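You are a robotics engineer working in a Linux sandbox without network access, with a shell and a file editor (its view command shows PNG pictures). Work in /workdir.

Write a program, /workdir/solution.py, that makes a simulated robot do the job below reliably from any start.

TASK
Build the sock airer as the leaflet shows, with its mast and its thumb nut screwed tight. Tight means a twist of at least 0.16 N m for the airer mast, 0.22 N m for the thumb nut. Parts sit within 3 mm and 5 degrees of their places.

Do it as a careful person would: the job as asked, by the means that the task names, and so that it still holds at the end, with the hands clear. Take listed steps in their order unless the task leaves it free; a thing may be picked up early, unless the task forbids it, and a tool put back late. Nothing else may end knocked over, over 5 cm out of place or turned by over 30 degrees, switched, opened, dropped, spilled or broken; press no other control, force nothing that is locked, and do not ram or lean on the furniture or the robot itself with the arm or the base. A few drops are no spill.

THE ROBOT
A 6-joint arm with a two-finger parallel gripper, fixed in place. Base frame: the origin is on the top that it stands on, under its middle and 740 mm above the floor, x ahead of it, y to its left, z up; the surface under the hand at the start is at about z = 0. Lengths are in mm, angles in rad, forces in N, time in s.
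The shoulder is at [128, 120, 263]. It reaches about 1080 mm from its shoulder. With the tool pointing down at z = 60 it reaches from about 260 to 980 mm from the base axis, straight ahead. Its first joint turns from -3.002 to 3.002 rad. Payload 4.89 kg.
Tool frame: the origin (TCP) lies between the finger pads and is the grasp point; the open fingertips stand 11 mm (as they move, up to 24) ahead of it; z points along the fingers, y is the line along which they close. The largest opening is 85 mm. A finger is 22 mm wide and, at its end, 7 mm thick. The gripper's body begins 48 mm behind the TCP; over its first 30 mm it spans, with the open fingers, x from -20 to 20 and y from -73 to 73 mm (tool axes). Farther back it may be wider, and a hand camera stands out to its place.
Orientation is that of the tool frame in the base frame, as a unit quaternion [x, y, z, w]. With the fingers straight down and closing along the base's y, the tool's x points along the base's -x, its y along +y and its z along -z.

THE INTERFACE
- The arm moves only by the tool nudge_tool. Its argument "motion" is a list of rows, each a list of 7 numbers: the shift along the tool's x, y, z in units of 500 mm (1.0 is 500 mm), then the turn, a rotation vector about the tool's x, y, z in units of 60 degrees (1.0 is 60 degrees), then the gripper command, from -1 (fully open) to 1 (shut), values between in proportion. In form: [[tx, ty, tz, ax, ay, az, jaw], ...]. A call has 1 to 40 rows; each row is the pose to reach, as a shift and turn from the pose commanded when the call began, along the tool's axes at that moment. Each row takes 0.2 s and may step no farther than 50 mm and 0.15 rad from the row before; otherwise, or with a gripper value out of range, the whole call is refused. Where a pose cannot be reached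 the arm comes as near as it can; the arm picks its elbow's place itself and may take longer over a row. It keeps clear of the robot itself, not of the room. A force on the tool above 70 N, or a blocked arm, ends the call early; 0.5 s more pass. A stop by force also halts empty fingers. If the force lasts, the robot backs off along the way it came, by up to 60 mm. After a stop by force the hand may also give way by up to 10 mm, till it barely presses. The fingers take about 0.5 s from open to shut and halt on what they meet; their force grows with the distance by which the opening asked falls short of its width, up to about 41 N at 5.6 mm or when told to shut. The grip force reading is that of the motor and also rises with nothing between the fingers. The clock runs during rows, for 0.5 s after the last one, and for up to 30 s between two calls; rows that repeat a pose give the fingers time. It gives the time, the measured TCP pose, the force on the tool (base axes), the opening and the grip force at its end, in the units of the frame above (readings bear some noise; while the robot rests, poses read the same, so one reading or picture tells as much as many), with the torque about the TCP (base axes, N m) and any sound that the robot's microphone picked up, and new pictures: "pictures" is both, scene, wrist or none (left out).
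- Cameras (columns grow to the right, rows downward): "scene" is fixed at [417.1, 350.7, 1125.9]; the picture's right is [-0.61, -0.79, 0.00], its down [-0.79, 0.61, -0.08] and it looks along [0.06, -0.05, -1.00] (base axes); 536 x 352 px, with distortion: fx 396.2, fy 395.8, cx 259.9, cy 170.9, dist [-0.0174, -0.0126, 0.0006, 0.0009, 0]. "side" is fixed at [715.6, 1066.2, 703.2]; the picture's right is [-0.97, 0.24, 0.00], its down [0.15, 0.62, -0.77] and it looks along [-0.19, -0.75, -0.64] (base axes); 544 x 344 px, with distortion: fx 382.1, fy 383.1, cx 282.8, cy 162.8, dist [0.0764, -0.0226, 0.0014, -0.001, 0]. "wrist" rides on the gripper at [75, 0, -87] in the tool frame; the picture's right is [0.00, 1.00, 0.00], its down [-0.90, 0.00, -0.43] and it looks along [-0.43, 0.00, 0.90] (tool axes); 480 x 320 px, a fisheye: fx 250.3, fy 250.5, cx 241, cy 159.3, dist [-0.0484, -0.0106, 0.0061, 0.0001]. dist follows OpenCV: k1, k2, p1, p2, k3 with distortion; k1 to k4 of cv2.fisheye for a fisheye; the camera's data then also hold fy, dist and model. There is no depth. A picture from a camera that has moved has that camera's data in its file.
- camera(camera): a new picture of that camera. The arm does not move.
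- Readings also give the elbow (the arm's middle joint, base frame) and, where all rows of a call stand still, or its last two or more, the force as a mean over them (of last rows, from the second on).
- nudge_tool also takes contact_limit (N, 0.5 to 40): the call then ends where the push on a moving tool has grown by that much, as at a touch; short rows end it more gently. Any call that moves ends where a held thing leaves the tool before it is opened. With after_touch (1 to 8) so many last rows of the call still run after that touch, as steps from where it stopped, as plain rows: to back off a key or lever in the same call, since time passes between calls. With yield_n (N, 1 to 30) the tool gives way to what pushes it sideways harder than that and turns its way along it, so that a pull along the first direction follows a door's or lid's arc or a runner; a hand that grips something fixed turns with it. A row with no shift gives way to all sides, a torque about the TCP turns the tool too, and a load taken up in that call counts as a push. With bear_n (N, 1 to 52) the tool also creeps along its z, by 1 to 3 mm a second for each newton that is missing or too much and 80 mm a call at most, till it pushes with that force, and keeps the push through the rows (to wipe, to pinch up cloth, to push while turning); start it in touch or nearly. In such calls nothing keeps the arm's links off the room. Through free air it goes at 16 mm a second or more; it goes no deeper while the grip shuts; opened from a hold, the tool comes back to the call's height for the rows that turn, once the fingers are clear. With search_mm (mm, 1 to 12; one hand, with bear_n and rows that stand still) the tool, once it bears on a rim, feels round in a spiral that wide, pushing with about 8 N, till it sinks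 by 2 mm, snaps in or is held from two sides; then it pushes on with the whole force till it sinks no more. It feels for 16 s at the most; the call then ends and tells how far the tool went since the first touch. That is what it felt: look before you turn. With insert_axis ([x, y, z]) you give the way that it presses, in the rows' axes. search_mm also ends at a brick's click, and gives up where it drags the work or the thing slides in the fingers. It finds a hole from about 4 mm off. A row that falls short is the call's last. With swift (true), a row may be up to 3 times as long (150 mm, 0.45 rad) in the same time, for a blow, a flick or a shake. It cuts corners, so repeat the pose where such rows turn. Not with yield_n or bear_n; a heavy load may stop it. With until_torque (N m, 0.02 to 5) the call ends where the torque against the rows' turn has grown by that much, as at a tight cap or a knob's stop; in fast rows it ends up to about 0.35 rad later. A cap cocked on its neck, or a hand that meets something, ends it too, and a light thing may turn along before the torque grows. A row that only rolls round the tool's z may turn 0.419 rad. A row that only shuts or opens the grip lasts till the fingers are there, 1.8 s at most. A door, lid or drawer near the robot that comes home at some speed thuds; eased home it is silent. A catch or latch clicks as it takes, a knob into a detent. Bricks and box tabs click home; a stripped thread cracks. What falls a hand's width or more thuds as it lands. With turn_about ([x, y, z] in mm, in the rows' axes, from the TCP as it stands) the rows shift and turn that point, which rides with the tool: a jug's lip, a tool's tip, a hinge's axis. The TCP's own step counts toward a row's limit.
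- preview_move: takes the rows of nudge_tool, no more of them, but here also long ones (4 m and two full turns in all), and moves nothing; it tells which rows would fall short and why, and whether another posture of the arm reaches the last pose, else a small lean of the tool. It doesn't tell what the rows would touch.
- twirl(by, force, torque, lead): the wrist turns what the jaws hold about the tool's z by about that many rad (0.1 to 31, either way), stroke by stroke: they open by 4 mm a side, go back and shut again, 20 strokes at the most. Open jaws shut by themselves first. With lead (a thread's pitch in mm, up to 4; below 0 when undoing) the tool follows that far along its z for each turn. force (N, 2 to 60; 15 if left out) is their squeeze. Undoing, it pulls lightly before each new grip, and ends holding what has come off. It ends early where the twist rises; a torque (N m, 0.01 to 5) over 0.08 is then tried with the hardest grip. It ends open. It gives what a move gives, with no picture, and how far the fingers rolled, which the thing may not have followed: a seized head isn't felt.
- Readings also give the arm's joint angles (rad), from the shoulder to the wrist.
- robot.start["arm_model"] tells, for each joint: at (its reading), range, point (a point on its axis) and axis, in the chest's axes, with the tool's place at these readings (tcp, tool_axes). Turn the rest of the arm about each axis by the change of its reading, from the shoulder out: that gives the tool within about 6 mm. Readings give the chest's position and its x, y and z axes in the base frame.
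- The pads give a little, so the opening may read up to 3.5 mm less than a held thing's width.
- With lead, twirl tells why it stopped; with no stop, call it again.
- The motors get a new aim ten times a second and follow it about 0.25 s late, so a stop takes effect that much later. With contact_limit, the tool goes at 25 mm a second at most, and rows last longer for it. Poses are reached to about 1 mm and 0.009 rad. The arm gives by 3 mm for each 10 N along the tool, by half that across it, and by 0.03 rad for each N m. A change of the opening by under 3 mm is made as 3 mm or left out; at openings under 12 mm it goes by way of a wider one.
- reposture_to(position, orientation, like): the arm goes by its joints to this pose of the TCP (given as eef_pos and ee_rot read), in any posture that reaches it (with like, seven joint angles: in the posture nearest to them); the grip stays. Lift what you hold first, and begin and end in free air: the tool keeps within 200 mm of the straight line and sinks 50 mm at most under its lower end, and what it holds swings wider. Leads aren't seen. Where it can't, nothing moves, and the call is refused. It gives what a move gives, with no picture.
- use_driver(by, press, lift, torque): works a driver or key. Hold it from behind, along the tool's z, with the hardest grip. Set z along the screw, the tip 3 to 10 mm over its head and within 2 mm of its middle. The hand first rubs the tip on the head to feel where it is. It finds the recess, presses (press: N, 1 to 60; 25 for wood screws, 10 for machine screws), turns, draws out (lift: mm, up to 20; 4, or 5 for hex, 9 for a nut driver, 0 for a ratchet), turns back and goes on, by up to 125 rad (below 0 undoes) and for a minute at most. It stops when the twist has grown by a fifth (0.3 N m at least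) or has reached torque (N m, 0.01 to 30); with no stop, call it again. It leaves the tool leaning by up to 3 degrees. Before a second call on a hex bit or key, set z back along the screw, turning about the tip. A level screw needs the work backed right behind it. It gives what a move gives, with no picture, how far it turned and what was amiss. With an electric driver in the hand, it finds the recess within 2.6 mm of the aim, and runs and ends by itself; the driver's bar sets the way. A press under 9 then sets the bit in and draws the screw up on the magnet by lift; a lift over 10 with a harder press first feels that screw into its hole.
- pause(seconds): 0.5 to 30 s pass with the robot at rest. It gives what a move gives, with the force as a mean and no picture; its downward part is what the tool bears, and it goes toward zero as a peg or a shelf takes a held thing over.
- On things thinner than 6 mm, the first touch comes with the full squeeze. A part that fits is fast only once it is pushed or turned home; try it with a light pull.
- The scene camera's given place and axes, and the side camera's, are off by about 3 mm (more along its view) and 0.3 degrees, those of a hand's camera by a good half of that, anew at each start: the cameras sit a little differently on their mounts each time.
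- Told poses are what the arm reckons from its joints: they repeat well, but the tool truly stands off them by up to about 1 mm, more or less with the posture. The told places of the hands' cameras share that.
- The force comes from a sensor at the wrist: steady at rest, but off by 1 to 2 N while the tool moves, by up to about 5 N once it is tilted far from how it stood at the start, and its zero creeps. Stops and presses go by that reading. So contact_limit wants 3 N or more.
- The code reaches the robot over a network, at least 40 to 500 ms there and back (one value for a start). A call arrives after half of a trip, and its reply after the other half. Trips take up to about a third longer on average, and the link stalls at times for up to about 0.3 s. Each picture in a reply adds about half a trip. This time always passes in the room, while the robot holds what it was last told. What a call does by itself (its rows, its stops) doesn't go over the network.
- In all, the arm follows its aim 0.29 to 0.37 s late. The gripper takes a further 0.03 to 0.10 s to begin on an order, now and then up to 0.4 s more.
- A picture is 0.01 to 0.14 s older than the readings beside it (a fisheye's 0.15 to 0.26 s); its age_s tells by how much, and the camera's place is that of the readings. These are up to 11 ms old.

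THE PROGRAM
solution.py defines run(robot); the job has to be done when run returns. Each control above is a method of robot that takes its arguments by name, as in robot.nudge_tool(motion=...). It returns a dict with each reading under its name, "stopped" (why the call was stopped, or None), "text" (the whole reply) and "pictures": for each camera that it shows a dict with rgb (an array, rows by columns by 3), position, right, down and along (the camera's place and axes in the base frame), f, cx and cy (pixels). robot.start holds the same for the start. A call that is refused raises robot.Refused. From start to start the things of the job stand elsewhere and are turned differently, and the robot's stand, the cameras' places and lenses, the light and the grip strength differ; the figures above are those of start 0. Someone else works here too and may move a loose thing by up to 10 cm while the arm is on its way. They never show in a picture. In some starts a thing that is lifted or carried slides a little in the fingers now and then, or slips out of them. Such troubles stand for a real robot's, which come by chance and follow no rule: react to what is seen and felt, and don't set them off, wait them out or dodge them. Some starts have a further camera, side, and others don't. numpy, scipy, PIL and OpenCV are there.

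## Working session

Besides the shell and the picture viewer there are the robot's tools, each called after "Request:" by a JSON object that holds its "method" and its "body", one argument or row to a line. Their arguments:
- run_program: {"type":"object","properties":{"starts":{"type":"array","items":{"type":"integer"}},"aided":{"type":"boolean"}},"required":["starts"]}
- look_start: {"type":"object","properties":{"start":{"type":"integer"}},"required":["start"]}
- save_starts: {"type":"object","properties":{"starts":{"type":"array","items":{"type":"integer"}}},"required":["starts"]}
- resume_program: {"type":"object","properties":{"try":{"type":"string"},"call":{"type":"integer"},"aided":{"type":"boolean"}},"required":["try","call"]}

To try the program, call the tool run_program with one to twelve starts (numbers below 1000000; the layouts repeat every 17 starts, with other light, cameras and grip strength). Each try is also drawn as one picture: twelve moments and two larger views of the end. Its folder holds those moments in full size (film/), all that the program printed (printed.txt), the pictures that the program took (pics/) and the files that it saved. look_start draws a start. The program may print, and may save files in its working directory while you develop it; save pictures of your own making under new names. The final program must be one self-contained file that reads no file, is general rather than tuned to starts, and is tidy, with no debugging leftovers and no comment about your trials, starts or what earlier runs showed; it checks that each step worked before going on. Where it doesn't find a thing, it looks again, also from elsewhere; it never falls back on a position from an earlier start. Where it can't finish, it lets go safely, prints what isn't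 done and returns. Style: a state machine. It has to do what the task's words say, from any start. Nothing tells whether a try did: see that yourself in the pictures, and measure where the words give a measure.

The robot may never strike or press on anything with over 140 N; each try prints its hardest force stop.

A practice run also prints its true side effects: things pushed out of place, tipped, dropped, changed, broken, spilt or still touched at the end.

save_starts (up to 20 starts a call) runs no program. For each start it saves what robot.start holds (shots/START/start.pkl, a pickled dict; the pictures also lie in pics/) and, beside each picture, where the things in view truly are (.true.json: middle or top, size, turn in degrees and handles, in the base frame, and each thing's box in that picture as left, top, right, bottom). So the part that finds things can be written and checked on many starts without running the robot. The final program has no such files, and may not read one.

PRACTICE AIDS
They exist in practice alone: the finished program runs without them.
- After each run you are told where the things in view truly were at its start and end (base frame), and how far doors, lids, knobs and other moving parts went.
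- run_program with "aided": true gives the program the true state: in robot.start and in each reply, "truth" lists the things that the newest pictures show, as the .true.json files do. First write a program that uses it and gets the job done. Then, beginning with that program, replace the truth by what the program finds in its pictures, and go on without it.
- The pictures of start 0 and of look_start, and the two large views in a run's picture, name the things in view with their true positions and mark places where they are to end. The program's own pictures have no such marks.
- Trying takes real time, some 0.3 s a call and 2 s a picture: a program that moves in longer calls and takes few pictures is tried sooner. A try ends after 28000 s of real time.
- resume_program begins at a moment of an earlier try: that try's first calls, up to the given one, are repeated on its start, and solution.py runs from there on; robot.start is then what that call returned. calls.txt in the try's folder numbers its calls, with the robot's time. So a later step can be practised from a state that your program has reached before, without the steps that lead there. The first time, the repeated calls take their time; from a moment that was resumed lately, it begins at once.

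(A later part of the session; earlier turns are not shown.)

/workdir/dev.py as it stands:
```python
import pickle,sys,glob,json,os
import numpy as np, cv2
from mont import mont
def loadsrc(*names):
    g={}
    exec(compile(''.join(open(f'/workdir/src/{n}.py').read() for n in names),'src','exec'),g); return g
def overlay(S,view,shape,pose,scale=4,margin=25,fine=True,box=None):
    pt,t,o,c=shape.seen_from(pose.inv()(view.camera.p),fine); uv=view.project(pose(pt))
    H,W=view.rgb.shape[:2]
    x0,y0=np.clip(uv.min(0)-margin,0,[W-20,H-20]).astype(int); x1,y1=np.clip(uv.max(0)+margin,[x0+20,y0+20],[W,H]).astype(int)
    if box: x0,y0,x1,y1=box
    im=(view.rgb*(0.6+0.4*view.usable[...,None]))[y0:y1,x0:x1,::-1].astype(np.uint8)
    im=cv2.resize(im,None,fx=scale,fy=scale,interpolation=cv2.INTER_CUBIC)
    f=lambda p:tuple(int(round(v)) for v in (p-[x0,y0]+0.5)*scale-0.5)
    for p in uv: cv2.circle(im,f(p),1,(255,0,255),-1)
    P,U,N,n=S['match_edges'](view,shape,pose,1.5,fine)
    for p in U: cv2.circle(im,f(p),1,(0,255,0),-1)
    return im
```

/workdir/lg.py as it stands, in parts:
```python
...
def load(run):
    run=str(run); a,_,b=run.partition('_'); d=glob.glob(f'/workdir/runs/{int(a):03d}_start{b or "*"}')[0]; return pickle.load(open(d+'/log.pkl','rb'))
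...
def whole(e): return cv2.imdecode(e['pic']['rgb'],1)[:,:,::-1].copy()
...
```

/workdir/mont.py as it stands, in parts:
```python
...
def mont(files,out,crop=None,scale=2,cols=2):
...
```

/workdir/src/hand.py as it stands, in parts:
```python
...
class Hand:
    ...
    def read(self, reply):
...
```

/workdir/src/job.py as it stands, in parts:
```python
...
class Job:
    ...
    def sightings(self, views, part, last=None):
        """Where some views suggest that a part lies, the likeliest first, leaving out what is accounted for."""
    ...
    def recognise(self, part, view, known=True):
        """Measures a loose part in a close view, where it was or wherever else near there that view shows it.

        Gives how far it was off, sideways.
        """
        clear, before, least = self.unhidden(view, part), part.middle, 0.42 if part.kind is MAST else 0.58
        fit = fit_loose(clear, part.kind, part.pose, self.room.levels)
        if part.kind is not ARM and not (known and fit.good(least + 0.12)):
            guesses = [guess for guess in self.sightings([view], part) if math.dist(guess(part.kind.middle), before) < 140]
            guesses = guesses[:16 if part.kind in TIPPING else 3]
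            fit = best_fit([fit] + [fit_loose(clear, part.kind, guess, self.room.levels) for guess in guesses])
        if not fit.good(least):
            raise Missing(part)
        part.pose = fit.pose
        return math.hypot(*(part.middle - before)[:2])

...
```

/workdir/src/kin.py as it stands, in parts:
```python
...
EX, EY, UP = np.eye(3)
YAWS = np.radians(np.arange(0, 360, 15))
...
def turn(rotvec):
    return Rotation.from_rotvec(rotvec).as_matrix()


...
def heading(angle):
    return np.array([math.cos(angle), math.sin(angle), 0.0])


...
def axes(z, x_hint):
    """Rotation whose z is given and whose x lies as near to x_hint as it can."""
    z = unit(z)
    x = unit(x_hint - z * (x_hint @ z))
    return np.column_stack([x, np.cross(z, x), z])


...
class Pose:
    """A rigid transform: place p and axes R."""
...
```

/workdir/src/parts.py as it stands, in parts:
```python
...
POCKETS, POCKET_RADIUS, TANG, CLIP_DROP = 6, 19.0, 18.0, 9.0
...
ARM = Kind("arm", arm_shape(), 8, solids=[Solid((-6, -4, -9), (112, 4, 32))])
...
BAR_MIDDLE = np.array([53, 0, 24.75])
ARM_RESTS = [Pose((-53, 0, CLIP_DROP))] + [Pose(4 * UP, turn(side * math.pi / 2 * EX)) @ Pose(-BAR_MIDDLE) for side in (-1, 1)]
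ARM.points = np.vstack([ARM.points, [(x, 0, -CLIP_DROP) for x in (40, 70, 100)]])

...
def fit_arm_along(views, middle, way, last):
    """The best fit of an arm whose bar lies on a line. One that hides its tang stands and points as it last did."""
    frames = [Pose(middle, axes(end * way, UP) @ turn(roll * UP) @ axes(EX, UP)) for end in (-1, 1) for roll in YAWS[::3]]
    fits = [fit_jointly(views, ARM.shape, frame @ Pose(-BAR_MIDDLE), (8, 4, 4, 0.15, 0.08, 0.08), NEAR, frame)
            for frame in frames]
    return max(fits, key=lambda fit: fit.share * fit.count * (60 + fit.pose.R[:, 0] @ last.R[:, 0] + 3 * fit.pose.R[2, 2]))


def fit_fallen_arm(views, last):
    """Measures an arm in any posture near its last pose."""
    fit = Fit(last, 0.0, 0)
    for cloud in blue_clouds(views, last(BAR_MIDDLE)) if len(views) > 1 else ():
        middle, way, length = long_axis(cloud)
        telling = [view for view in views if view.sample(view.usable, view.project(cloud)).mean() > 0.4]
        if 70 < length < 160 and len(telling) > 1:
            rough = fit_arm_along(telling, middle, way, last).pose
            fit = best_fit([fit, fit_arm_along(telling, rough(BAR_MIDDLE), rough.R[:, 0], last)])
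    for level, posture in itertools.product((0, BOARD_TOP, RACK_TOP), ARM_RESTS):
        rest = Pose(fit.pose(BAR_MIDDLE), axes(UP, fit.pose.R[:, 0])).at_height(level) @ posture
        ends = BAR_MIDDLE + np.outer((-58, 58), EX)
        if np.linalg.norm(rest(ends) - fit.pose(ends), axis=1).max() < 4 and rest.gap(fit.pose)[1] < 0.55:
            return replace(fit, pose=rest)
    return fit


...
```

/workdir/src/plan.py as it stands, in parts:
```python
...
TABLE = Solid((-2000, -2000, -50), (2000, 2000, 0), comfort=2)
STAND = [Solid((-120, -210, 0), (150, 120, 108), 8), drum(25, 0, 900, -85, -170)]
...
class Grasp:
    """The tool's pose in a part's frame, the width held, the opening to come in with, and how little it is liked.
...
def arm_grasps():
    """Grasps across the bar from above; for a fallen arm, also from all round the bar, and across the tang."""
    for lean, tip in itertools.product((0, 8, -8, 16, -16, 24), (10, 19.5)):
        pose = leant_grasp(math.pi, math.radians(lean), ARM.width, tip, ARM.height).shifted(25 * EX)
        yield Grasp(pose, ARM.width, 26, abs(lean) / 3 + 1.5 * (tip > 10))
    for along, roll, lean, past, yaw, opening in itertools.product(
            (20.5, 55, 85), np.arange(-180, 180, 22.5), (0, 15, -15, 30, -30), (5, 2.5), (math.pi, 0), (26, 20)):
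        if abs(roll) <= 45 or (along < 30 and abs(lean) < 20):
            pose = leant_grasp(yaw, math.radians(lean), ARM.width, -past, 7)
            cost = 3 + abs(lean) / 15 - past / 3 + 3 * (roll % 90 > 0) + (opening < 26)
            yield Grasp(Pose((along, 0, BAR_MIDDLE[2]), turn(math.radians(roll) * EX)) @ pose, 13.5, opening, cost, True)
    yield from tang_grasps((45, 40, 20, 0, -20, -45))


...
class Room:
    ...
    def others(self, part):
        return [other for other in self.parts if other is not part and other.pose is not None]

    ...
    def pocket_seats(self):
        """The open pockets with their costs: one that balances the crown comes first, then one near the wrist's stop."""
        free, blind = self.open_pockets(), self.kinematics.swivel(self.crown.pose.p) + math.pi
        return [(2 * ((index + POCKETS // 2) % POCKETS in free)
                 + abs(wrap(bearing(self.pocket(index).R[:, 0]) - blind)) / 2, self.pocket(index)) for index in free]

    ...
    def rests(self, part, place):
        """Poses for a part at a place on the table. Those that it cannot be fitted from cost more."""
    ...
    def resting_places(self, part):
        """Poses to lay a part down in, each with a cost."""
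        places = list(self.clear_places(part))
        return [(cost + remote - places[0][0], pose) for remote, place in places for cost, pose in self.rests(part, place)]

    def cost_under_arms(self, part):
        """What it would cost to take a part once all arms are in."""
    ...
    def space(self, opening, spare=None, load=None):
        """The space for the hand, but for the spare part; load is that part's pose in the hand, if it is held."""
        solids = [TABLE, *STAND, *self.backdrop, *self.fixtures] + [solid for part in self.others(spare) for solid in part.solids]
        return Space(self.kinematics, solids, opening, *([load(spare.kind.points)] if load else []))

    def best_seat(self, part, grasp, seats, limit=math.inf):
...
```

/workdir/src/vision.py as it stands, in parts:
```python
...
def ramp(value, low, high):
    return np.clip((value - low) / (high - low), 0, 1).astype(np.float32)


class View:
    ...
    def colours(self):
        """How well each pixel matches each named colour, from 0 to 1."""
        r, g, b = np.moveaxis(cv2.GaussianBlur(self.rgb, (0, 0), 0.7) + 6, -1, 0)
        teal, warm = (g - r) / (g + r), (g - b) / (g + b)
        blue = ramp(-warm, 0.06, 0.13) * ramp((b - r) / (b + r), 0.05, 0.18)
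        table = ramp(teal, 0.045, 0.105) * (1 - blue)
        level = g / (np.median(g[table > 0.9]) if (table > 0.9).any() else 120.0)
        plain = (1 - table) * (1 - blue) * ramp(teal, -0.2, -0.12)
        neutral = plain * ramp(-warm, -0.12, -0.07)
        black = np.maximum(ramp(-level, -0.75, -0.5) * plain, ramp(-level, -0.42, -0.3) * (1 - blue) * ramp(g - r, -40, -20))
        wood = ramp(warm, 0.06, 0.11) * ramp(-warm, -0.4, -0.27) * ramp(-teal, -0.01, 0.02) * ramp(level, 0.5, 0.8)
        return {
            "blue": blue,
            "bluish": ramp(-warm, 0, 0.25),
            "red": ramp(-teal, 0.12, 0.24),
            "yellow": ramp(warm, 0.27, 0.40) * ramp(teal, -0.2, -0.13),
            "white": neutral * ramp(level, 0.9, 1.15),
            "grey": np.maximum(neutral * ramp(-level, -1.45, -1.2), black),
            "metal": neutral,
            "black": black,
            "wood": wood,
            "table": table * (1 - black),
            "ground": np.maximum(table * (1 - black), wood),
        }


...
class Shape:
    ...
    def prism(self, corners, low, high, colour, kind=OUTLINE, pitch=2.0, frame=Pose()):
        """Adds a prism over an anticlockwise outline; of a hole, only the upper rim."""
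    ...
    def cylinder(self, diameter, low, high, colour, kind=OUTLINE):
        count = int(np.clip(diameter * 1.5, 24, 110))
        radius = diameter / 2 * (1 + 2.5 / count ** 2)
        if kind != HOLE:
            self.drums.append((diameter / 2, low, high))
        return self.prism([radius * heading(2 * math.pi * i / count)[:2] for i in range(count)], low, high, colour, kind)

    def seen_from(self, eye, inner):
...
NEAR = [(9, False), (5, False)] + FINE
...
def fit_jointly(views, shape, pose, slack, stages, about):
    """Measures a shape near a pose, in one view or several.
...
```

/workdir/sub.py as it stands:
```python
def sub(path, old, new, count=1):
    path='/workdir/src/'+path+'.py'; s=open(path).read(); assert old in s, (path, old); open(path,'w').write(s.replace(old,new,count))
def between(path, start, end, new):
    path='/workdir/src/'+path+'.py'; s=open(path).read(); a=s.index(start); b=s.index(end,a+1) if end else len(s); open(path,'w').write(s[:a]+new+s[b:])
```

```bash
cd /workdir && cat > p14.py <<'EOF'
from sub import *
sub('vision', '''        black = np.maximum(ramp(-level, -0.75, -0.5) * plain, ramp(-level, -0.42, -0.3) * (1 - blue) * ramp(g - r, -40, -20))
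''', '''        sooty = ramp(-level, -0.42, -0.3) * (1 - blue) * ramp(g - r, -40, -20)
        black = np.maximum(ramp(-level, -0.75, -0.5) * plain, sooty)
''')
sub('vision', '''        return self.prism([radius * heading(2 * math.pi * i / count)[:2] for i in range(count)], low, high, colour, kind)
''', '''        corners = [radius * heading(2 * math.pi * i / count)[:2] for i in range(count)]
        return self.prism(corners, low, high, colour, kind)
''')
sub('parts', '''ARM_RESTS = [Pose((-53, 0, CLIP_DROP))] + [Pose(4 * UP, turn(side * math.pi / 2 * EX)) @ Pose(-BAR_MIDDLE) for side in (-1, 1)]
''', '''ARM_RESTS = [Pose((-53, 0, CLIP_DROP)),
             *[Pose(4 * UP, turn(side * math.pi / 2 * EX)) @ Pose(-BAR_MIDDLE) for side in (-1, 1)]]
''')
between('parts', '''    frames = [Pose(middle, axes(end * way, UP)''', '''

def fit_fallen_arm''', '''    def merit(fit):
        return fit.share * fit.count * (60 + fit.pose.R[:, 0] @ last.R[:, 0] + 3 * fit.pose.R[2, 2])

    frames = [Pose(middle, axes(end * way, UP) @ turn(roll * UP) @ axes(EX, UP))
              for end in (-1, 1) for roll in YAWS[::3]]
    fits = [fit_jointly(views, ARM.shape, frame @ Pose(-BAR_MIDDLE), (8, 4, 4, 0.15, 0.08, 0.08), NEAR, frame)
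            for frame in frames]
    return max(fits, key=merit)
''')
sub('plan', '''            yield Grasp(Pose((along, 0, BAR_MIDDLE[2]), turn(math.radians(roll) * EX)) @ pose, 13.5, opening, cost, True)
''', '''            rolled = Pose((along, 0, BAR_MIDDLE[2]), turn(math.radians(roll) * EX))
            yield Grasp(rolled @ pose, 13.5, opening, cost, True)
''')
sub('plan', '''        """The open pockets with their costs: one that balances the crown comes first, then one near the wrist's stop."""
''', '''        """The open pockets with their costs: first one that balances the crown, then one near the wrist's stop."""
''')
sub('plan', '''        return [(cost + remote - places[0][0], pose) for remote, place in places for cost, pose in self.rests(part, place)]
''', '''        return [(cost + remote - places[0][0], pose)
                for remote, place in places for cost, pose in self.rests(part, place)]
''')
sub('plan', '''        solids = [TABLE, *STAND, *self.backdrop, *self.fixtures] + [solid for part in self.others(spare) for solid in part.solids]
''', '''        solids = [TABLE, *STAND, *self.backdrop, *self.fixtures]
        solids += [solid for part in self.others(spare) for solid in part.solids]
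''')
sub('job', '''            guesses = [guess for guess in self.sightings([view], part) if math.dist(guess(part.kind.middle), before) < 140]
''', '''            guesses = [pose for pose in self.sightings([view], part) if math.dist(pose(part.kind.middle), before) < 140]
''')
EOF
python3 p14.py && awk 'length>120 {print FILENAME":"FNR": "length}' src/kin.py src/vision.py src/parts.py src/plan.py src/hand.py src/job.py; ./build.sh && cat > unused.py <<'EOF'
import ast,re,collections
s=open('/workdir/solution.py').read(); t=ast.parse(s)
names=collections.Counter()
defs=set()
for n in ast.walk(t):
    if isinstance(n,ast.Name):
        if isinstance(n.ctx,ast.Load): names[n.id]+=1
        else: defs.add(n.id)
    elif isinstance(n,ast.Attribute):
        if isinstance(n.ctx,ast.Load): names[n.attr]+=1
        else: defs.add(n.attr)
    elif isinstance(n,(ast.FunctionDef,ast.ClassDef)): defs.add(n.name)
    elif isinstance(n,ast.alias): defs.add(n.asname or n.name)
    elif isinstance(n,ast.arg): defs.add(n.arg)
print(sorted(d for d in defs if not names[d]))
EOF
python3 unused.py; ./build.sh debug
```

```text
1864 solution.py
['_', '__call__', '__matmul__', 'aim', 'calibrate', 'check', 'choose', 'give_up', 'insert', 'look', 'recover', 'release', 'screw', 'seek', 'survey']
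1958 solution.py
```

Request:
{"method": "run_program", "body": {
  "starts": [56,52,62,64,65,66,67,68,69,70,71,72]
}}

```text
start 56: the program ran to its end; ended at 882 s after 347 calls; force stops 0; side effects: none; picture: runs/040_start56/film.png
truly, at the start (base frame, mm): airer foot middle [486.0, 242.0, 25.0], turned -40.0 degrees; drip dish middle [675.0, 151.0, 11.0], turned 143.0 degrees; slotted crown middle [545.0, 395.0, 12.0], turned 16.0 degrees; airer arm middle [879.0, 291.0, 34.0], turned -45.0 degrees; airer arm middle [849.0, 261.0, 34.0], turned -45.0 degrees; airer arm middle [820.0, 231.0, 34.0], turned -45.0 degrees; airer arm middle [511.0, -77.0, 34.0], turned -45.0 degrees; airer arm middle [482.0, -107.0, 34.0], turned -45.0 degrees; airer arm middle [452.0, -136.0, 34.0], turned -45.0 degrees; locking disc middle [369.0, 143.0, 4.0], turned 71.0 degrees; airer mast middle [558.0, 28.0, 15.0], turned -66.0 degrees; thumb nut middle [389.0, -175.0, 13.0], turned -52.0 degrees
truly, at the end (base frame, mm): airer foot middle [486.0, 242.0, 25.0], turned -40.0 degrees; drip dish middle [485.0, 243.0, 25.0], turned 146.0 degrees; slotted crown middle [485.0, 242.0, 183.0], turned 27.0 degrees; airer arm middle [490.0, 314.0, 189.0], turned 87.0 degrees; airer arm middle [546.0, 202.0, 189.0], turned -33.0 degrees; airer arm middle [550.0, 274.0, 189.0], turned 26.0 degrees; airer arm middle [421.0, 209.0, 189.0], turned -153.0 degrees; airer arm middle [425.0, 282.0, 189.0], turned 147.0 degrees; airer arm middle [481.0, 170.0, 189.0], turned -93.0 degrees; locking disc middle [486.0, 243.0, 213.0], turned 27.0 degrees; airer mast middle [486.0, 242.0, 133.0], turned 23.0 degrees; thumb nut middle [486.0, 242.0, 230.0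], turned -102.0 degrees
set_aside, disc: it slipped out of the fingers
calls 347 views 72 real 1008 s

start 52: the program ran to its end; ended at 756 s after 287 calls; force stops 0; side effects: none; picture: runs/040_start52/film.png
truly, at the start (base frame, mm): airer foot middle [375.0, -539.0, 25.0], turned 80.0 degrees; drip dish middle [135.0, -429.0, 11.0], turned 65.0 degrees; slotted crown middle [215.0, -232.0, 12.0], turned 44.0 degrees; airer arm middle [416.0, -223.0, 34.0], turned 0.0 degrees; airer arm middle [416.0, -265.0, 34.0], turned 0.0 degrees; airer arm middle [416.0, -307.0, 34.0], turned 0.0 degrees; airer arm middle [416.0, -743.0, 34.0], turned 0.0 degrees; airer arm middle [416.0, -785.0, 34.0], turned 0.0 degrees; airer arm middle [416.0, -827.0, 34.0], turned 0.0 degrees; locking disc middle [233.0, -797.0, 12.0], turned 64.0 degrees; airer mast middle [91.0, -687.0, 15.0], turned -94.0 degrees; thumb nut middle [207.0, -566.0, 13.0], turned -15.0 degrees; sock airer leaflet middle [611.0, -476.0, 133.0], turned -87.0 degrees
truly, at the end (base frame, mm): airer foot middle [375.0, -539.0, 25.0], turned 80.0 degrees; drip dish middle [375.0, -539.0, 25.0], turned 64.0 degrees; slotted crown middle [375.0, -540.0, 183.0], turned 13.0 degrees; airer arm middle [304.0, -555.0, 189.0], turned -168.0 degrees; airer arm middle [423.0, -593.0, 189.0], turned -47.0 degrees; airer arm middle [352.0, -608.0, 189.0], turned -108.0 degrees; airer arm middle [398.0, -471.0, 189.0], turned 71.0 degrees; airer arm middle [326.0, -486.0, 189.0], turned 132.0 degrees; airer arm middle [445.0, -524.0, 189.0], turned 12.0 degrees; locking disc middle [375.0, -539.0, 213.0], turned 21.0 degrees; airer mast middle [375.0, -539.0, 133.0], turned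 71.0 degrees; thumb nut middle [375.0, -539.0, 230.0], turned -48.0 degrees; sock airer leaflet middle [611.0, -476.0, 133.0], turned -87.0 degrees
calls 287 views 61 real 822 s

start 62: the program ran to its end; ended at 987 s after 344 calls; force stops 0; side effects: none; picture: runs/040_start62/film.png
truly, at the start (base frame, mm): airer foot middle [476.0, 289.0, 25.0], turned 43.0 degrees; drip dish middle [668.0, 190.0, 11.0], turned -12.0 degrees; slotted crown middle [767.0, 500.0, 12.0], turned 88.0 degrees; airer arm middle [844.0, 326.0, 34.0], turned -45.0 degrees; airer arm middle [814.0, 296.0, 34.0], turned -45.0 degrees; airer arm middle [784.0, 266.0, 34.0], turned -45.0 degrees; airer arm middle [476.0, -42.0, 34.0], turned -45.0 degrees; airer arm middle [446.0, -72.0, 34.0], turned -45.0 degrees; airer arm middle [416.0, -101.0, 34.0], turned -45.0 degrees; locking disc middle [523.0, 131.0, 4.0], turned 13.0 degrees; airer mast middle [523.0, -17.0, 18.0], turned -164.0 degrees; thumb nut middle [294.0, -4.0, 21.0], turned -179.0 degrees
truly, at the end (base frame, mm): airer foot middle [476.0, 289.0, 25.0], turned 43.0 degrees; drip dish middle [477.0, 290.0, 25.0], turned -13.0 degrees; slotted crown middle [476.0, 289.0, 183.0], turned 109.0 degrees; airer arm middle [547.0, 274.0, 189.0], turned -12.0 degrees; airer arm middle [454.0, 358.0, 189.0], turned 108.0 degrees; airer arm middle [428.0, 235.0, 189.0], turned -132.0 degrees; airer arm middle [525.0, 343.0, 189.0], turned 48.0 degrees; airer arm middle [406.0, 304.0, 189.0], turned 168.0 degrees; airer arm middle [499.0, 221.0, 189.0], turned -72.0 degrees; locking disc middle [476.0, 289.0, 213.0], turned -21.0 degrees; airer mast middle [476.0, 289.0, 133.0], turned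 53.0 degrees; thumb nut middle [476.0, 289.0, 230.0], turned 149.0 degrees
aim, arm: it has swung in the fingers
aim, arm: it has swung in the fingers
calls 344 views 75 real 1040 s

start 64: the program ran to its end; ended at 865 s after 332 calls; force stops 0; side effects: none; picture: runs/040_start64/film.png
truly, at the start (base frame, mm): airer foot middle [398.0, -488.0, 25.0], turned 161.0 degrees; drip dish middle [104.0, -513.0, 11.0], turned -135.0 degrees; slotted crown middle [186.0, -349.0, 12.0], turned 3.0 degrees; airer arm middle [416.0, -223.0, 34.0], turned 0.0 degrees; airer arm middle [416.0, -265.0, 34.0], turned 0.0 degrees; airer arm middle [416.0, -307.0, 34.0], turned 0.0 degrees; airer arm middle [416.0, -743.0, 34.0], turned 0.0 degrees; airer arm middle [416.0, -785.0, 34.0], turned 0.0 degrees; airer arm middle [416.0, -827.0, 34.0], turned 0.0 degrees; locking disc middle [302.0, -738.0, 9.0], turned 135.0 degrees; airer mast middle [351.0, -887.0, 17.0], turned -45.0 degrees; thumb nut middle [126.0, -795.0, 13.0], turned 42.0 degrees; sock clip pot cap middle [637.0, -58.0, 52.0], turned -92.0 degrees; sock clip pot middle [637.0, -58.0, 28.0], turned -92.0 degrees; mesh bag carton middle [634.0, 67.0, 75.0], turned -91.0 degrees; sock airer leaflet middle [633.0, -463.0, 133.0], turned -89.0 degrees
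truly, at the end (base frame, mm): airer foot middle [396.0, -487.0, 25.0], turned 159.0 degrees; drip dish middle [396.0, -487.0, 25.0], turned -137.0 degrees; slotted crown middle [397.0, -487.0, 183.0], turned -36.0 degrees; airer arm middle [454.0, -530.0, 189.0], turned -37.0 degrees; airer arm middle [388.0, -558.0, 189.0], turned -97.0 degrees; airer arm middle [406.0, -415.0, 189.0], turned 83.0 degrees; airer arm middle [339.0, -443.0, 189.0], turned 143.0 degrees; airer arm middle [463.0, -458.0, 189.0], turned 23.0 degrees; airer arm middle [330.0, -515.0, 189.0], turned -157.0 degrees; locking disc middle [397.0, -487.0, 213.0], turned 99.0 degrees; airer mast middle [396.0, -487.0, 133.0], turned 112.0 degrees; thumb nut middle [396.0, -487.0, 230.0], turned 7.0 degrees; sock airer leaflet middle [633.0, -463.0, 133.0], turned -89.0 degrees
grasp, mast: the fingers did not get round it
grasp, mast: the fingers did not get round it
grasp, mast: it has moved
grasp, mast: the fingers did not get round it
grasp, mast: the fingers did not get round it
grasp, mast: it has moved
calls 332 views 75 real 927 s

start 65: the program ran to its end; ended at 775 s after 275 calls; force stops 0; side effects: none; picture: runs/040_start65/film.png
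truly, at the start (base frame, mm): airer foot middle [634.0, 97.0, 25.0], turned 45.0 degrees; drip dish middle [624.0, 458.0, 11.0], turned 76.0 degrees; slotted crown middle [816.0, 598.0, 12.0], turned 167.0 degrees; airer arm middle [914.0, 326.0, 34.0], turned -45.0 degrees; airer arm middle [885.0, 296.0, 34.0], turned -45.0 degrees; airer arm middle [855.0, 266.0, 34.0], turned -45.0 degrees; airer arm middle [547.0, -42.0, 34.0], turned -45.0 degrees; airer arm middle [517.0, -72.0, 34.0], turned -45.0 degrees; airer arm middle [487.0, -101.0, 34.0], turned -45.0 degrees; locking disc middle [607.0, 277.0, 4.0], turned -43.0 degrees; airer mast middle [499.0, 38.0, 23.0], turned 0.0 degrees; thumb nut middle [407.0, -158.0, 13.0], turned 113.0 degrees
truly, at the end (base frame, mm): airer foot middle [633.0, 97.0, 25.0], turned 45.0 degrees; drip dish middle [633.0, 97.0, 25.0], turned 76.0 degrees; slotted crown middle [633.0, 97.0, 183.0], turned -154.0 degrees; airer arm middle [628.0, 25.0, 189.0], turned -94.0 degrees; airer arm middle [638.0, 169.0, 189.0], turned 86.0 degrees; airer arm middle [698.0, 128.0, 189.0], turned 26.0 degrees; airer arm middle [573.0, 137.0, 189.0], turned 146.0 degrees; airer arm middle [692.0, 56.0, 189.0], turned -34.0 degrees; airer arm middle [568.0, 65.0, 189.0], turned -154.0 degrees; locking disc middle [634.0, 98.0, 213.0], turned -79.0 degrees; airer mast middle [633.0, 97.0, 133.0], turned 42.0 degrees; thumb nut middle [633.0, 97.0, 230.0], turned 78.0 degrees; sock airer leaflet middle [857.0, -6.0, 133.0], turned -140.0 degrees
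calls 275 views 61 real 881 s

start 66: the program ran to its end; ended at 980 s after 370 calls; force stops 0; side effects: none; picture: runs/040_start66/film.png
truly, at the start (base frame, mm): airer foot middle [539.0, 210.0, 25.0], turned 164.0 degrees; drip dish middle [615.0, 526.0, 11.0], turned 127.0 degrees; slotted crown middle [854.0, 385.0, 12.0], turned 148.0 degrees; airer arm middle [773.0, 326.0, 34.0], turned -45.0 degrees; airer arm middle [743.0, 296.0, 34.0], turned -45.0 degrees; airer arm middle [713.0, 267.0, 34.0], turned -45.0 degrees; airer arm middle [405.0, -42.0, 34.0], turned -45.0 degrees; airer arm middle [375.0, -71.0, 34.0], turned -45.0 degrees; airer arm middle [346.0, -101.0, 34.0], turned -45.0 degrees; locking disc middle [342.0, 230.0, 4.0], turned 112.0 degrees; airer mast middle [466.0, -7.0, 15.0], turned -92.0 degrees; thumb nut middle [214.0, -124.0, 13.0], turned -25.0 degrees
truly, at the end (base frame, mm): airer foot middle [539.0, 210.0, 25.0], turned 164.0 degrees; drip dish middle [539.0, 210.0, 25.0], turned 127.0 degrees; slotted crown middle [540.0, 210.0, 183.0], turned 156.0 degrees; airer arm middle [532.0, 282.0, 189.0], turned 96.0 degrees; airer arm middle [598.0, 253.0, 189.0], turned 36.0 degrees; airer arm middle [481.0, 168.0, 189.0], turned -144.0 degrees; airer arm middle [474.0, 240.0, 189.0], turned 156.0 degrees; airer arm middle [605.0, 181.0, 189.0], turned -24.0 degrees; airer arm middle [547.0, 138.0, 189.0], turned -84.0 degrees; locking disc middle [539.0, 210.0, 213.0], turned 81.0 degrees; airer mast middle [539.0, 210.0, 133.0], turned 22.0 degrees; thumb nut middle [539.0, 210.0, 230.0], turned -62.0 degrees; sock airer leaflet middle [746.0, 12.0, 133.0], turned -135.0 degrees
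grasp, arm: it slipped out of the fingers
aim, arm: it slipped out of the fingers
calls 370 views 85 real 1076 s

start 67: the program ran to its end; ended at 963 s after 390 calls; force stops 0; side effects: none; picture: runs/040_start67/film.png
truly, at the start (base frame, mm): airer foot middle [506.0, 284.0, 25.0], turned 140.0 degrees; drip dish middle [554.0, 492.0, 11.0], turned 31.0 degrees; slotted crown middle [634.0, 379.0, 12.0], turned 53.0 degrees; airer arm middle [808.0, 361.0, 34.0], turned -45.0 degrees; airer arm middle [779.0, 332.0, 34.0], turned -45.0 degrees; airer arm middle [749.0, 302.0, 34.0], turned -45.0 degrees; airer arm middle [441.0, -6.0, 34.0], turned -45.0 degrees; airer arm middle [411.0, -36.0, 34.0], turned -45.0 degrees; airer arm middle [381.0, -66.0, 34.0], turned -45.0 degrees; locking disc middle [602.0, 132.0, 4.0], turned 28.0 degrees; airer mast middle [283.0, 65.0, 21.0], turned -114.0 degrees; thumb nut middle [350.0, 308.0, 13.0], turned 18.0 degrees; sock airer leaflet middle [716.0, -19.0, 133.0], turned -132.0 degrees; wool rinse flask cap middle [441.0, -330.0, 177.0], turned -133.0 degrees; wool rinse flask middle [441.0, -330.0, 93.0], turned -133.0 degrees
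truly, at the end (base frame, mm): airer foot middle [506.0, 284.0, 25.0], turned 139.0 degrees; drip dish middle [505.0, 284.0, 25.0], turned 32.0 degrees; slotted crown middle [506.0, 284.0, 183.0], turned 102.0 degrees; airer arm middle [574.0, 261.0, 189.0], turned -18.0 degrees; airer arm middle [559.0, 332.0, 189.0], turned 42.0 degrees; airer arm middle [451.0, 236.0, 189.0], turned -138.0 degrees; airer arm middle [437.0, 307.0, 189.0], turned 162.0 degrees; airer arm middle [520.0, 213.0, 189.0], turned -78.0 degrees; airer arm middle [491.0, 355.0, 189.0], turned 102.0 degrees; locking disc middle [505.0, 284.0, 213.0], turned -4.0 degrees; airer mast middle [506.0, 284.0, 133.0], turned -106.0 degrees; thumb nut middle [505.0, 284.0, 230.0], turned -20.0 degrees; sock airer leaflet middle [716.0, -19.0, 133.0], turned -132.0 degrees
grasp, mast: there is no room to take it
grasp, mast: there is no room to take it
check, mast: the mast is not where it was
insert, mast: it met no seat
calls 390 views 77 real 1066 s

start 68: the program ran to its end; ended at 774 s after 271 calls; force stops 0; side effects: none; picture: runs/040_start68/film.png
truly, at the start (base frame, mm): airer foot middle [574.0, 160.0, 25.0], turned 113.0 degrees; drip dish middle [552.0, 427.0, 11.0], turned 46.0 degrees; slotted crown middle [884.0, 554.0, 12.0], turned 68.0 degrees; airer arm middle [844.0, 397.0, 34.0], turned -45.0 degrees; airer arm middle [814.0, 367.0, 34.0], turned -45.0 degrees; airer arm middle [784.0, 337.0, 34.0], turned -45.0 degrees; airer arm middle [476.0, 29.0, 34.0], turned -45.0 degrees; airer arm middle [446.0, -1.0, 34.0], turned -45.0 degrees; airer arm middle [416.0, -30.0, 34.0], turned -45.0 degrees; locking disc middle [310.0, 128.0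, 12.0], turned -159.0 degrees; airer mast middle [363.0, 299.0, 15.0], turned -7.0 degrees; thumb nut middle [238.0, -45.0, 13.0], turned 174.0 degrees
truly, at the end (base frame, mm): airer foot middle [574.0, 160.0, 25.0], turned 113.0 degrees; drip dish middle [574.0, 161.0, 25.0], turned 45.0 degrees; slotted crown middle [573.0, 160.0, 183.0], turned 69.0 degrees; airer arm middle [547.0, 93.0, 189.0], turned -111.0 degrees; airer arm middle [599.0, 227.0, 189.0], turned 69.0 degrees; airer arm middle [645.0, 171.0, 189.0], turned 8.0 degrees; airer arm middle [528.0, 216.0, 189.0], turned 129.0 degrees; airer arm middle [618.0, 103.0, 189.0], turned -51.0 degrees; airer arm middle [502.0, 149.0, 189.0], turned -172.0 degrees; locking disc middle [574.0, 159.0, 213.0], turned 146.0 degrees; airer mast middle [574.0, 160.0, 133.0], turned 0.0 degrees; thumb nut middle [574.0, 160.0, 230.0], turned 98.0 degrees; sock airer leaflet middle [782.0, 66.0, 133.0], turned -134.0 degrees
calls 271 views 61 real 962 s

start 69: the program ran to its end; ended at 1132 s after 381 calls; force stops 0; side effects: none; picture: runs/040_start69/film.png
truly, at the start (base frame, mm): airer foot middle [375.0, -539.0, 25.0], turned 80.0 degrees; drip dish middle [135.0, -429.0, 11.0], turned 65.0 degrees; slotted crown middle [215.0, -232.0, 12.0], turned 44.0 degrees; airer arm middle [416.0, -223.0, 34.0], turned 0.0 degrees; airer arm middle [416.0, -265.0, 34.0], turned 0.0 degrees; airer arm middle [416.0, -307.0, 34.0], turned 0.0 degrees; airer arm middle [416.0, -743.0, 34.0], turned 0.0 degrees; airer arm middle [416.0, -785.0, 34.0], turned 0.0 degrees; airer arm middle [416.0, -827.0, 34.0], turned 0.0 degrees; locking disc middle [233.0, -797.0, 12.0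], turned 64.0 degrees; airer mast middle [91.0, -687.0, 15.0], turned -94.0 degrees; thumb nut middle [207.0, -566.0, 13.0], turned -15.0 degrees; sock airer leaflet middle [611.0, -476.0, 133.0], turned -87.0 degrees
truly, at the end (base frame, mm): airer foot middle [375.0, -539.0, 25.0], turned 80.0 degrees; drip dish middle [375.0, -539.0, 25.0], turned 64.0 degrees; slotted crown middle [375.0, -540.0, 183.0], turned -42.0 degrees; airer arm middle [428.0, -589.0, 189.0], turned -43.0 degrees; airer arm middle [322.0, -490.0, 189.0], turned 137.0 degrees; airer arm middle [359.0, -610.0, 189.0], turned -103.0 degrees; airer arm middle [391.0, -469.0, 189.0], turned 77.0 degrees; airer arm middle [444.0, -518.0, 189.0], turned 17.0 degrees; airer arm middle [306.0, -561.0, 189.0], turned -163.0 degrees; locking disc middle [374.0, -539.0, 213.0], turned -36.0 degrees; airer mast middle [375.0, -539.0, 133.0], turned 78.0 degrees; thumb nut middle [375.0, -539.0, 230.0], turned -114.0 degrees; sock airer leaflet middle [611.0, -476.0, 133.0], turned -87.0 degrees
insert, arm: it stays 12 mm over its seat
aim, arm: it has swung in the fingers
look, arm: the arm is not where it was
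grasp, arm: the fingers did not get round it
calls 381 views 94 real 1159 s

start 70: the program ran to its end; ended at 747 s after 286 calls; force stops 0; side effects: none; picture: runs/040_start70/film.png
truly, at the start (base frame, mm): airer foot middle [681.0, 213.0, 25.0], turned 77.0 degrees; drip dish middle [439.0, 309.0, 11.0], turned -110.0 degrees; slotted crown middle [713.0, 552.0, 12.0], turned -4.0 degrees; airer arm middle [879.0, 361.0, 34.0], turned -45.0 degrees; airer arm middle [849.0, 332.0, 34.0], turned -45.0 degrees; airer arm middle [820.0, 302.0, 34.0], turned -45.0 degrees; airer arm middle [511.0, -6.0, 34.0], turned -45.0 degrees; airer arm middle [482.0, -36.0, 34.0], turned -45.0 degrees; airer arm middle [452.0, -66.0, 34.0], turned -45.0 degrees; locking disc middle [618.0, 44.0, 4.0], turned -134.0 degrees; airer mast middle [457.0, 98.0, 15.0], turned -136.0 degrees; thumb nut middle [337.0, 205.0, 13.0], turned -46.0 degrees
truly, at the end (base frame, mm): airer foot middle [681.0, 213.0, 25.0], turned 77.0 degrees; drip dish middle [681.0, 213.0, 25.0], turned -110.0 degrees; slotted crown middle [681.0, 213.0, 183.0], turned 33.0 degrees; airer arm middle [619.0, 174.0, 189.0], turned -148.0 degrees; airer arm middle [745.0, 180.0, 189.0], turned -27.0 degrees; airer arm middle [616.0, 246.0, 189.0], turned 153.0 degrees; airer arm middle [742.0, 252.0, 189.0], turned 33.0 degrees; airer arm middle [684.0, 141.0, 189.0], turned -87.0 degrees; airer arm middle [677.0, 285.0, 189.0], turned 93.0 degrees; locking disc middle [681.0, 213.0, 213.0], turned -172.0 degrees; airer mast middle [681.0, 213.0, 133.0], turned 18.0 degrees; thumb nut middle [681.0, 213.0, 230.0], turned -84.0 degrees; sock airer leaflet middle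 [807.0, 3.0, 133.0], turned -134.0 degrees
calls 286 views 61 real 838 s

start 71: the program ran to its end; ended at 1023 s after 393 calls; force stops 0; side effects: none; picture: runs/040_start71/film.png
truly, at the start (base frame, mm): airer foot middle [578.0, 169.0, 25.0], turned 142.0 degrees; drip dish middle [524.0, 424.0, 11.0], turned -123.0 degrees; slotted crown middle [390.0, 191.0, 12.0], turned -49.0 degrees; airer arm middle [773.0, 326.0, 34.0], turned -45.0 degrees; airer arm middle [743.0, 296.0, 34.0], turned -45.0 degrees; airer arm middle [713.0, 267.0, 34.0], turned -45.0 degrees; airer arm middle [405.0, -42.0, 34.0], turned -45.0 degrees; airer arm middle [375.0, -71.0, 34.0], turned -45.0 degrees; airer arm middle [346.0, -101.0, 34.0], turned -45.0 degrees; locking disc middle [486.0, 21.0, 4.0], turned -89.0 degrees; airer mast middle [416.0, 103.0, 15.0], turned 50.0 degrees; thumb nut middle [227.0, 191.0, 13.0], turned 47.0 degrees; sock airer leaflet middle [698.0, -22.0, 133.0], turned -136.0 degrees; wool rinse flask cap middle [405.0, -366.0, 177.0], turned -133.0 degrees
truly, at the end (base frame, mm): airer foot middle [578.0, 169.0, 25.0], turned 142.0 degrees; drip dish middle [578.0, 169.0, 25.0], turned -123.0 degrees; slotted crown middle [578.0, 168.0, 183.0], turned -27.0 degrees; airer arm middle [654.0, 130.0, 21.0], turned 71.0 degrees; airer arm middle [643.0, 136.0, 187.0], turned -27.0 degrees; airer arm middle [514.0, 201.0, 187.0], turned 153.0 degrees; airer arm middle [518.0, 129.0, 187.0], turned -146.0 degrees; airer arm middle [638.0, 208.0, 187.0], turned 33.0 degrees; airer arm middle [574.0, 240.0, 187.0], turned 93.0 degrees; locking disc middle [486.0, 21.0, 4.0], turned -89.0 degrees; airer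 mast middle [578.0, 169.0, 133.0], turned 8.0 degrees; thumb nut middle [227.0, 191.0, 13.0], turned 47.0 degrees; sock airer leaflet middle [698.0, -22.0, 133.0], turned -136.0 degrees
grasp, arm: it slipped out of the fingers
aim, arm: it slipped out of the fingers
grasp, arm: there is no room to take it
grasp, arm: there is no room to take it
grasp, arm: there is no room to take it
grasp, arm: there is no room to take it
grasp, arm: there is no room to take it
grasp, arm: there is no room to take it
grasp, arm: there is no room to take it
grasp, arm: there is no room to take it
grasp, arm: there is no room to take it
grasp, arm: there is no room to take it
grasp, arm: there is no room to take it
grasp, arm: there is no room to take it
grasp, arm: there is no room to take it
not done: arm, disc, nut
calls 393 views 119 real 818 s

start 72: the program ran to its end; ended at 845 s after 310 calls; force stops 0; side effects: none; picture: runs/040_start72/film.png
truly, at the start (base frame, mm): airer foot middle [631.0, 98.0, 25.0], turned 51.0 degrees; drip dish middle [541.0, 335.0, 11.0], turned -128.0 degrees; slotted crown middle [699.0, 560.0, 12.0], turned -84.0 degrees; airer arm middle [914.0, 326.0, 34.0], turned -45.0 degrees; airer arm middle [885.0, 296.0, 34.0], turned -45.0 degrees; airer arm middle [855.0, 266.0, 34.0], turned -45.0 degrees; airer arm middle [547.0, -42.0, 34.0], turned -45.0 degrees; airer arm middle [517.0, -72.0, 34.0], turned -45.0 degrees; airer arm middle [487.0, -101.0, 34.0], turned -45.0 degrees; locking disc middle [387.0, 225.0, 4.0], turned 41.0 degrees; airer mast middle [486.0, -235.0, 15.0], turned -157.0 degrees; thumb nut middle [344.0, -138.0, 13.0], turned 87.0 degrees
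truly, at the end (base frame, mm): airer foot middle [631.0, 98.0, 25.0], turned 51.0 degrees; drip dish middle [631.0, 98.0, 25.0], turned -129.0 degrees; slotted crown middle [631.0, 98.0, 183.0], turned -61.0 degrees; airer arm middle [594.0, 37.0, 189.0], turned -121.0 degrees; airer arm middle [669.0, 159.0, 189.0], turned 58.0 degrees; airer arm middle [665.0, 35.0, 189.0], turned -62.0 degrees; airer arm middle [559.0, 100.0, 189.0], turned 179.0 degrees; airer arm middle [703.0, 96.0, 189.0], turned -2.0 degrees; airer arm middle [597.0, 161.0, 189.0], turned 118.0 degrees; locking disc middle [631.0, 98.0, 213.0], turned -35.0 degrees; airer mast middle [631.0, 98.0, 133.0], turned 1.0 degrees; thumb nut middle [631.0, 98.0, 230.0], turned 24.0 degrees; sock airer leaflet middle [810.0, -67.0, 133.0], turned -136.0 degrees
calls 310 views 61 real 886 s
```

```bash
cd /workdir; grep -nE "fallen|TROUBLE|rough True|SET_ASIDE|leant" runs/040_start71/log.txt | cut -c1-200 | head -24; cat lg.py
```

```text
135:  TROUBLE Slipped('it slipped out of the fingers')
144:      fallen 0.89 1110 mid [716. 257.  53.] x [ 0.8  -0.56 -0.22] z [ 0.16 -0.15  0.97] tilt 13 truth None 3 s
194:  TROUBLE Slipped('it slipped out of the fingers')
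203:      fallen 0.75 921 mid [653. 130.   6.] x [ 0.32  0.95 -0.01] z [-0.   -0.01 -1.  ] tilt 179 truth None 2 s
207:  TROUBLE Trouble('there is no room to take it')
278:      fallen 0.76 724 mid [653. 130.   7.] x [ 0.32  0.95 -0.01] z [ 0.   -0.01 -1.  ] tilt 180 truth None 2 s
282:  TROUBLE Trouble('there is no room to take it')
290:      fallen 0.77 729 mid [653. 130.   8.] x [0.33 0.95 0.  ] z [ 0.01 -0.   -1.  ] tilt 180 truth None 2 s
294:  TROUBLE Trouble('there is no room to take it')
302:      fallen 0.77 732 mid [653. 130.   7.] x [ 0.33  0.95 -0.  ] z [-0. -0. -1.] tilt 180 truth None 2 s
306:  TROUBLE Trouble('there is no room to take it')
314:      fallen 0.80 758 mid [653. 130.   7.] x [ 0.32  0.95 -0.  ] z [ 0.01 -0.01 -1.  ] tilt 180 truth None 2 s
318:  TROUBLE Trouble('there is no room to take it')
326:      fallen 0.81 772 mid [653. 130.   7.] x [ 0.33  0.95 -0.01] z [-0.   -0.01 -1.  ] tilt 180 truth None 2 s
330:  TROUBLE Trouble('there is no room to take it')
338:      fallen 0.79 747 mid [653. 130.   8.] x [ 0.33  0.95 -0.  ] z [ 0.   -0.01 -1.  ] tilt 180 truth None 2 s
342:  TROUBLE Trouble('there is no room to take it')
350:      fallen 0.79 751 mid [653. 130.   7.] x [ 0.32  0.95 -0.  ] z [ 0. -0. -1.] tilt 180 truth None 2 s
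354:  TROUBLE Trouble('there is no room to take it')
362:      fallen 0.77 732 mid [654. 130.   8.] x [0.33 0.95 0.  ] z [ 0.  0. -1.] tilt 180 truth None 2 s
366:  TROUBLE Trouble('there is no room to take it')
374:      fallen 0.77 730 mid [653. 130.   8.] x [0.33 0.95 0.  ] z [ 0.  0. -1.] tilt 180 truth None 2 s
378:  TROUBLE Trouble('there is no room to take it')
386:      fallen 0.78 740 mid [653. 130.   7.] x [ 0.33  0.95 -0.01] z [ 0.   -0.01 -1.  ] tilt 180 truth None 2 s
from dev import *
S=loadsrc('kin','vision','parts','plan','hand','job'); globals().update(S)
np.set_printoptions(suppress=True,linewidth=200,precision=2)
KINDS={k.name:k for k in (FOOT,DISH,MAST,CROWN,ARM,DISC,NUT)}
KINDS['tang']=Kind('tang',TANG_END,solids=ARM.solids)
def load(run):
    run=str(run); a,_,b=run.partition('_'); d=glob.glob(f'/workdir/runs/{int(a):03d}_start{b or "*"}')[0]; return pickle.load(open(d+'/log.pkl','rb'))
def view_of(e):
    pic=dict(e['pic']); pic['rgb']=cv2.imdecode(pic['rgb'],1)
    v=View(pic,Pose(*e['cam']),e['tool'] and Pose(*e['tool']))
    if e['tool']: v.hide_hand(e['width'])
    else: v.usable=cv2.imdecode(e['usable'],0).astype(np.float32)
    return v
def show(e,i=-1,scale=3,margin=25):
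    v=view_of(e); f=e['fits'][i]; return overlay(S,v,KINDS[f[0]].shape,Pose(f[3],f[4]),scale=scale,margin=margin)
def whole(e): return cv2.imdecode(e['pic']['rgb'],1)[:,:,::-1].copy()
def main():
    L,_=load(sys.argv[1]); ims=[]
    for a in sys.argv[2:]:
        if ':' in a: n,i=a.split(':'); ims.append(show(L[int(n)],int(i)))
        else: ims.append(whole(L[int(a)]))
    mont(ims,'v/a.png',scale=1,cols=min(len(ims),4 if ':' in sys.argv[2] else 2))
def room_at(run,i):
    L,_=load(run); st=pickle.load(open('/workdir/shots/%d/start.pkl'%(int(run.split('_')[1])%17),'rb')); room=Room(Kinematics(st))
    def put(e):
        for p,(n,fitted,pose) in zip(room.parts,e['parts']): p.fitted,p.pose=fitted,pose and Pose(*pose)
    put([e for e in L if e['state']=='CALIBRATE'][0]); room.furnish([view_of(e) for e in L if e['state']=='SURVEY']); put(L[i])
    for a in room.of_kind(ARM):
        if a.fitted: room.build_in(a,a.pose)
    return L,room
def worst(room,part,tool,op):
    sp=room.space(op,part); q=room.kinematics.solve(tool)
    if q is None: return 'unreachable'
    d=distances(sp.solids,tool(sp.balls[:,:3]))-sp.balls[:,3]; i=np.unravel_index((d/sp.comfort[:,None]).argmin(),d.shape)
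    return 'cost %.1f q %s hand gap %.1f ball %s solid at %s high %s'%(sp.cost(tool),q.round(2),d[i],sp.balls[i[1]].round(),sp.solids[0][i[0]].round(),sp.solids[3][i[0]])
if __name__=='__main__': main()
```

```bash
cd /workdir && sed -n 186,208p runs/040_start71/log.txt | cut -c1-170; python3 - <<'EOF'
from lg import *
L,_=load('40_71')
idx=[i for i,e in enumerate(L) if 'fallen' in e]
print(idx)
i=idx[1]
mont([whole(L[j]) for j in range(i-3,i+1)],'v/a.png',scale=1,cols=2)
EOF
```

```text
LOOK arm call 150 t 360
    view 40 wrist_view call 152 tcp [753.7 344.  137. ]
      fit arm 0.86 237 moved [-0.15  1.64  0.  ] [ 0.   0.  -0.5] at [735.3 363.5  22.5]
GRASP arm call 152 t 362
    view 41 wrist_view call 155 tcp [752.6 345.4  69.6]
      fit arm 0.86 229 moved [0.14 0.14 0.  ] [ 0.   0.  -0.2] at [735.5 363.7  22.5]
    grip [25.   0.  43.5] [ 0.  0. -1.] open 26 cost 1.5 w 8.1 aside False rough False
AIM arm call 158 t 368
  TROUBLE Slipped('it slipped out of the fingers')
    #159 nudge_tool [667.1, 230.4, 319.7] F [0.2, 0.9, -0.4] w 0.0 | stopped in row 11: the held thing left the tool; the commanded pose is now  // heard: thud, thud 
    grip [25.   0.  43.5] [ 0.  0. -1.] seat [595.27 161.   178.31]
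RECOVER arm call 159 t 370
LOOK arm call 161 t 372
    view 42 wrist_view call 163 tcp [667.2 235.1 174.6]
    view 43 wrist_view call 165 tcp [669.7 256.6 174.4]
    view 44 wrist_view call 167 tcp [588.7 105.6 119.2]
    view 45 wrist_view call 170 tcp [711.  225.3 173.7]
      fallen 0.75 921 mid [653. 130.   6.] x [ 0.32  0.95 -0.01] z [-0.   -0.01 -1.  ] tilt 179 truth None 2 s
    view 46 wrist_view call 172 tcp [688.6 188.  150.1]
      fit arm 0.74 200 moved [0.09 0.21 0.  ] [-0.  -0.   0.7] at [636.   80.2  31.3]
GRASP arm call 172 t 392
  TROUBLE Trouble('there is no room to take it')
RECOVER arm call 172 t 392
[31, 45, 62, 67, 72, 77, 82, 87, 92, 97, 102, 107, 112, 117]
```

View /workdir/v/a.png

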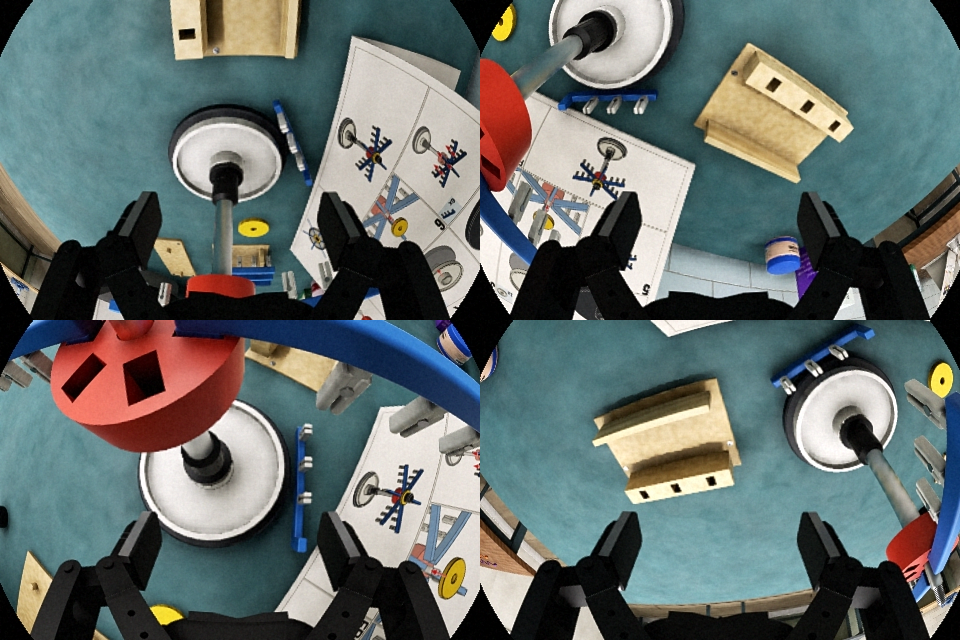

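```bash
cd /workdir && for f in runs/0{31,33,39,40}_start*/log.txt; do grep -H -B1 -A1 "TROUBLE Slipped" $f | grep -vE "^--" | cut -c1-150 | sed 's#runs/##; s#/log.txt##' | grep -E "#|call" | tr '\n' ' ' | sed 's/| stopped in row/row/g; s/: the held thing[^0]*//g; s/nudge_tool//g' | grep . ; done | cut -c1-420; cat e3.py
```

```text
031_start23-    #84  [603.5, -418.6, 103.8] F [-0.3, -0.4, -0.5] w 18.5 row 4
031_start25-    #263  [491.6, 93.7, 322.4] F [-0.8, 0.2, -0.7] w 0.0 row 4
033_start23-    #85  [607.3, -428.9, 105.6] F [0.1, 0.2, -0.1] w 0.0 row 4033_start23-    #143  [314.7, -388.3, 146.3] F [0.6, 0.1, -0.2] w 0.0 row 4
033_start49-    #31  [613.9, 526.1, 108.7] F [-0.6, 0.4, 0.0] w 0.0 row 4033_start49-    #56  [613.0, 526.4, 109.2] F [-0.6, 0.3, -0.1] w 0.0 row 4
039_start54-    #132  [723.7, 315.8, 145.3] F [-0.1, 0.6, -0.3] w 0.0 row 4
039_start56-AIM arm call 116 t 391 039_start56-    #117  [479.0, 120.4, 319.8] F [-0.2, 0.5, -0.1] w 0.0 row 16039_start56-AIM arm call 140 t 435 039_start56-    #141  [681.2, 236.6, 318.4] F [0.0, 0.4, -0.2] w 0.0 row 12
040_start56-SET_ASIDE disc call 103 t 309 040_start56-    #104  [604.2, 484.8, 291.8] F [0.3, 0.1, 0.4] w 0.0 row 23
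040_start66-    #101  [693.9, 286.1, 145.6] F [0.5, -0.5, 0.2] w 0.0 row 4040_start66-AIM arm call 171 t 414 040_start66-    #172  [708.5, 320.3, 319.7] F [0.6, 0.2, 1.2] w 0.0 row 13
040_start71-    #101  [693.1, 286.2, 145.8] F [-0.7, 0.7, -0.3] w 0.0 row 4040_start71-AIM arm call 158 t 368 040_start71-    #159  [667.1, 230.4, 319.7] F [0.2, 0.9, -0.4] w 0.0 row 11
hand,room=job.hand,job.room
rng=np.random.default_rng(int(open('/workdir/seed.txt').read()))
grasp0,choose0=job.grasp,job.choose
dropped=set()
def grasp():
    nxt=grasp0(); part=job.part
    if part.kind is ARM and part not in dropped:
        dropped.add(part); h=rng.uniform(35,75); pitch=rng.uniform(0,min(0.6,(h-25)/90)); roll=rng.normal(0,0.2); yaw=rng.normal(0,0.12)
        now=job.load_pose(); goal=part.pose.shifted(h*UP)@Pose((25,rng.normal(0,2),25),turn((roll,pitch,yaw)))@Pose((-25,0,-25))
        hand.touch(goal@job.grip.pose,4); hand.open_to(20)
        say('  DROP h %.0f pitch %.2f roll %.2f'%(h,pitch,roll)); raise Slipped('test')
    return nxt
def choose():
    nxt=choose0()
    return State.DONE if all(a.fitted for a in room.of_kind(ARM)) else nxt
job.grasp,job.choose=grasp,choose
job.run()
```

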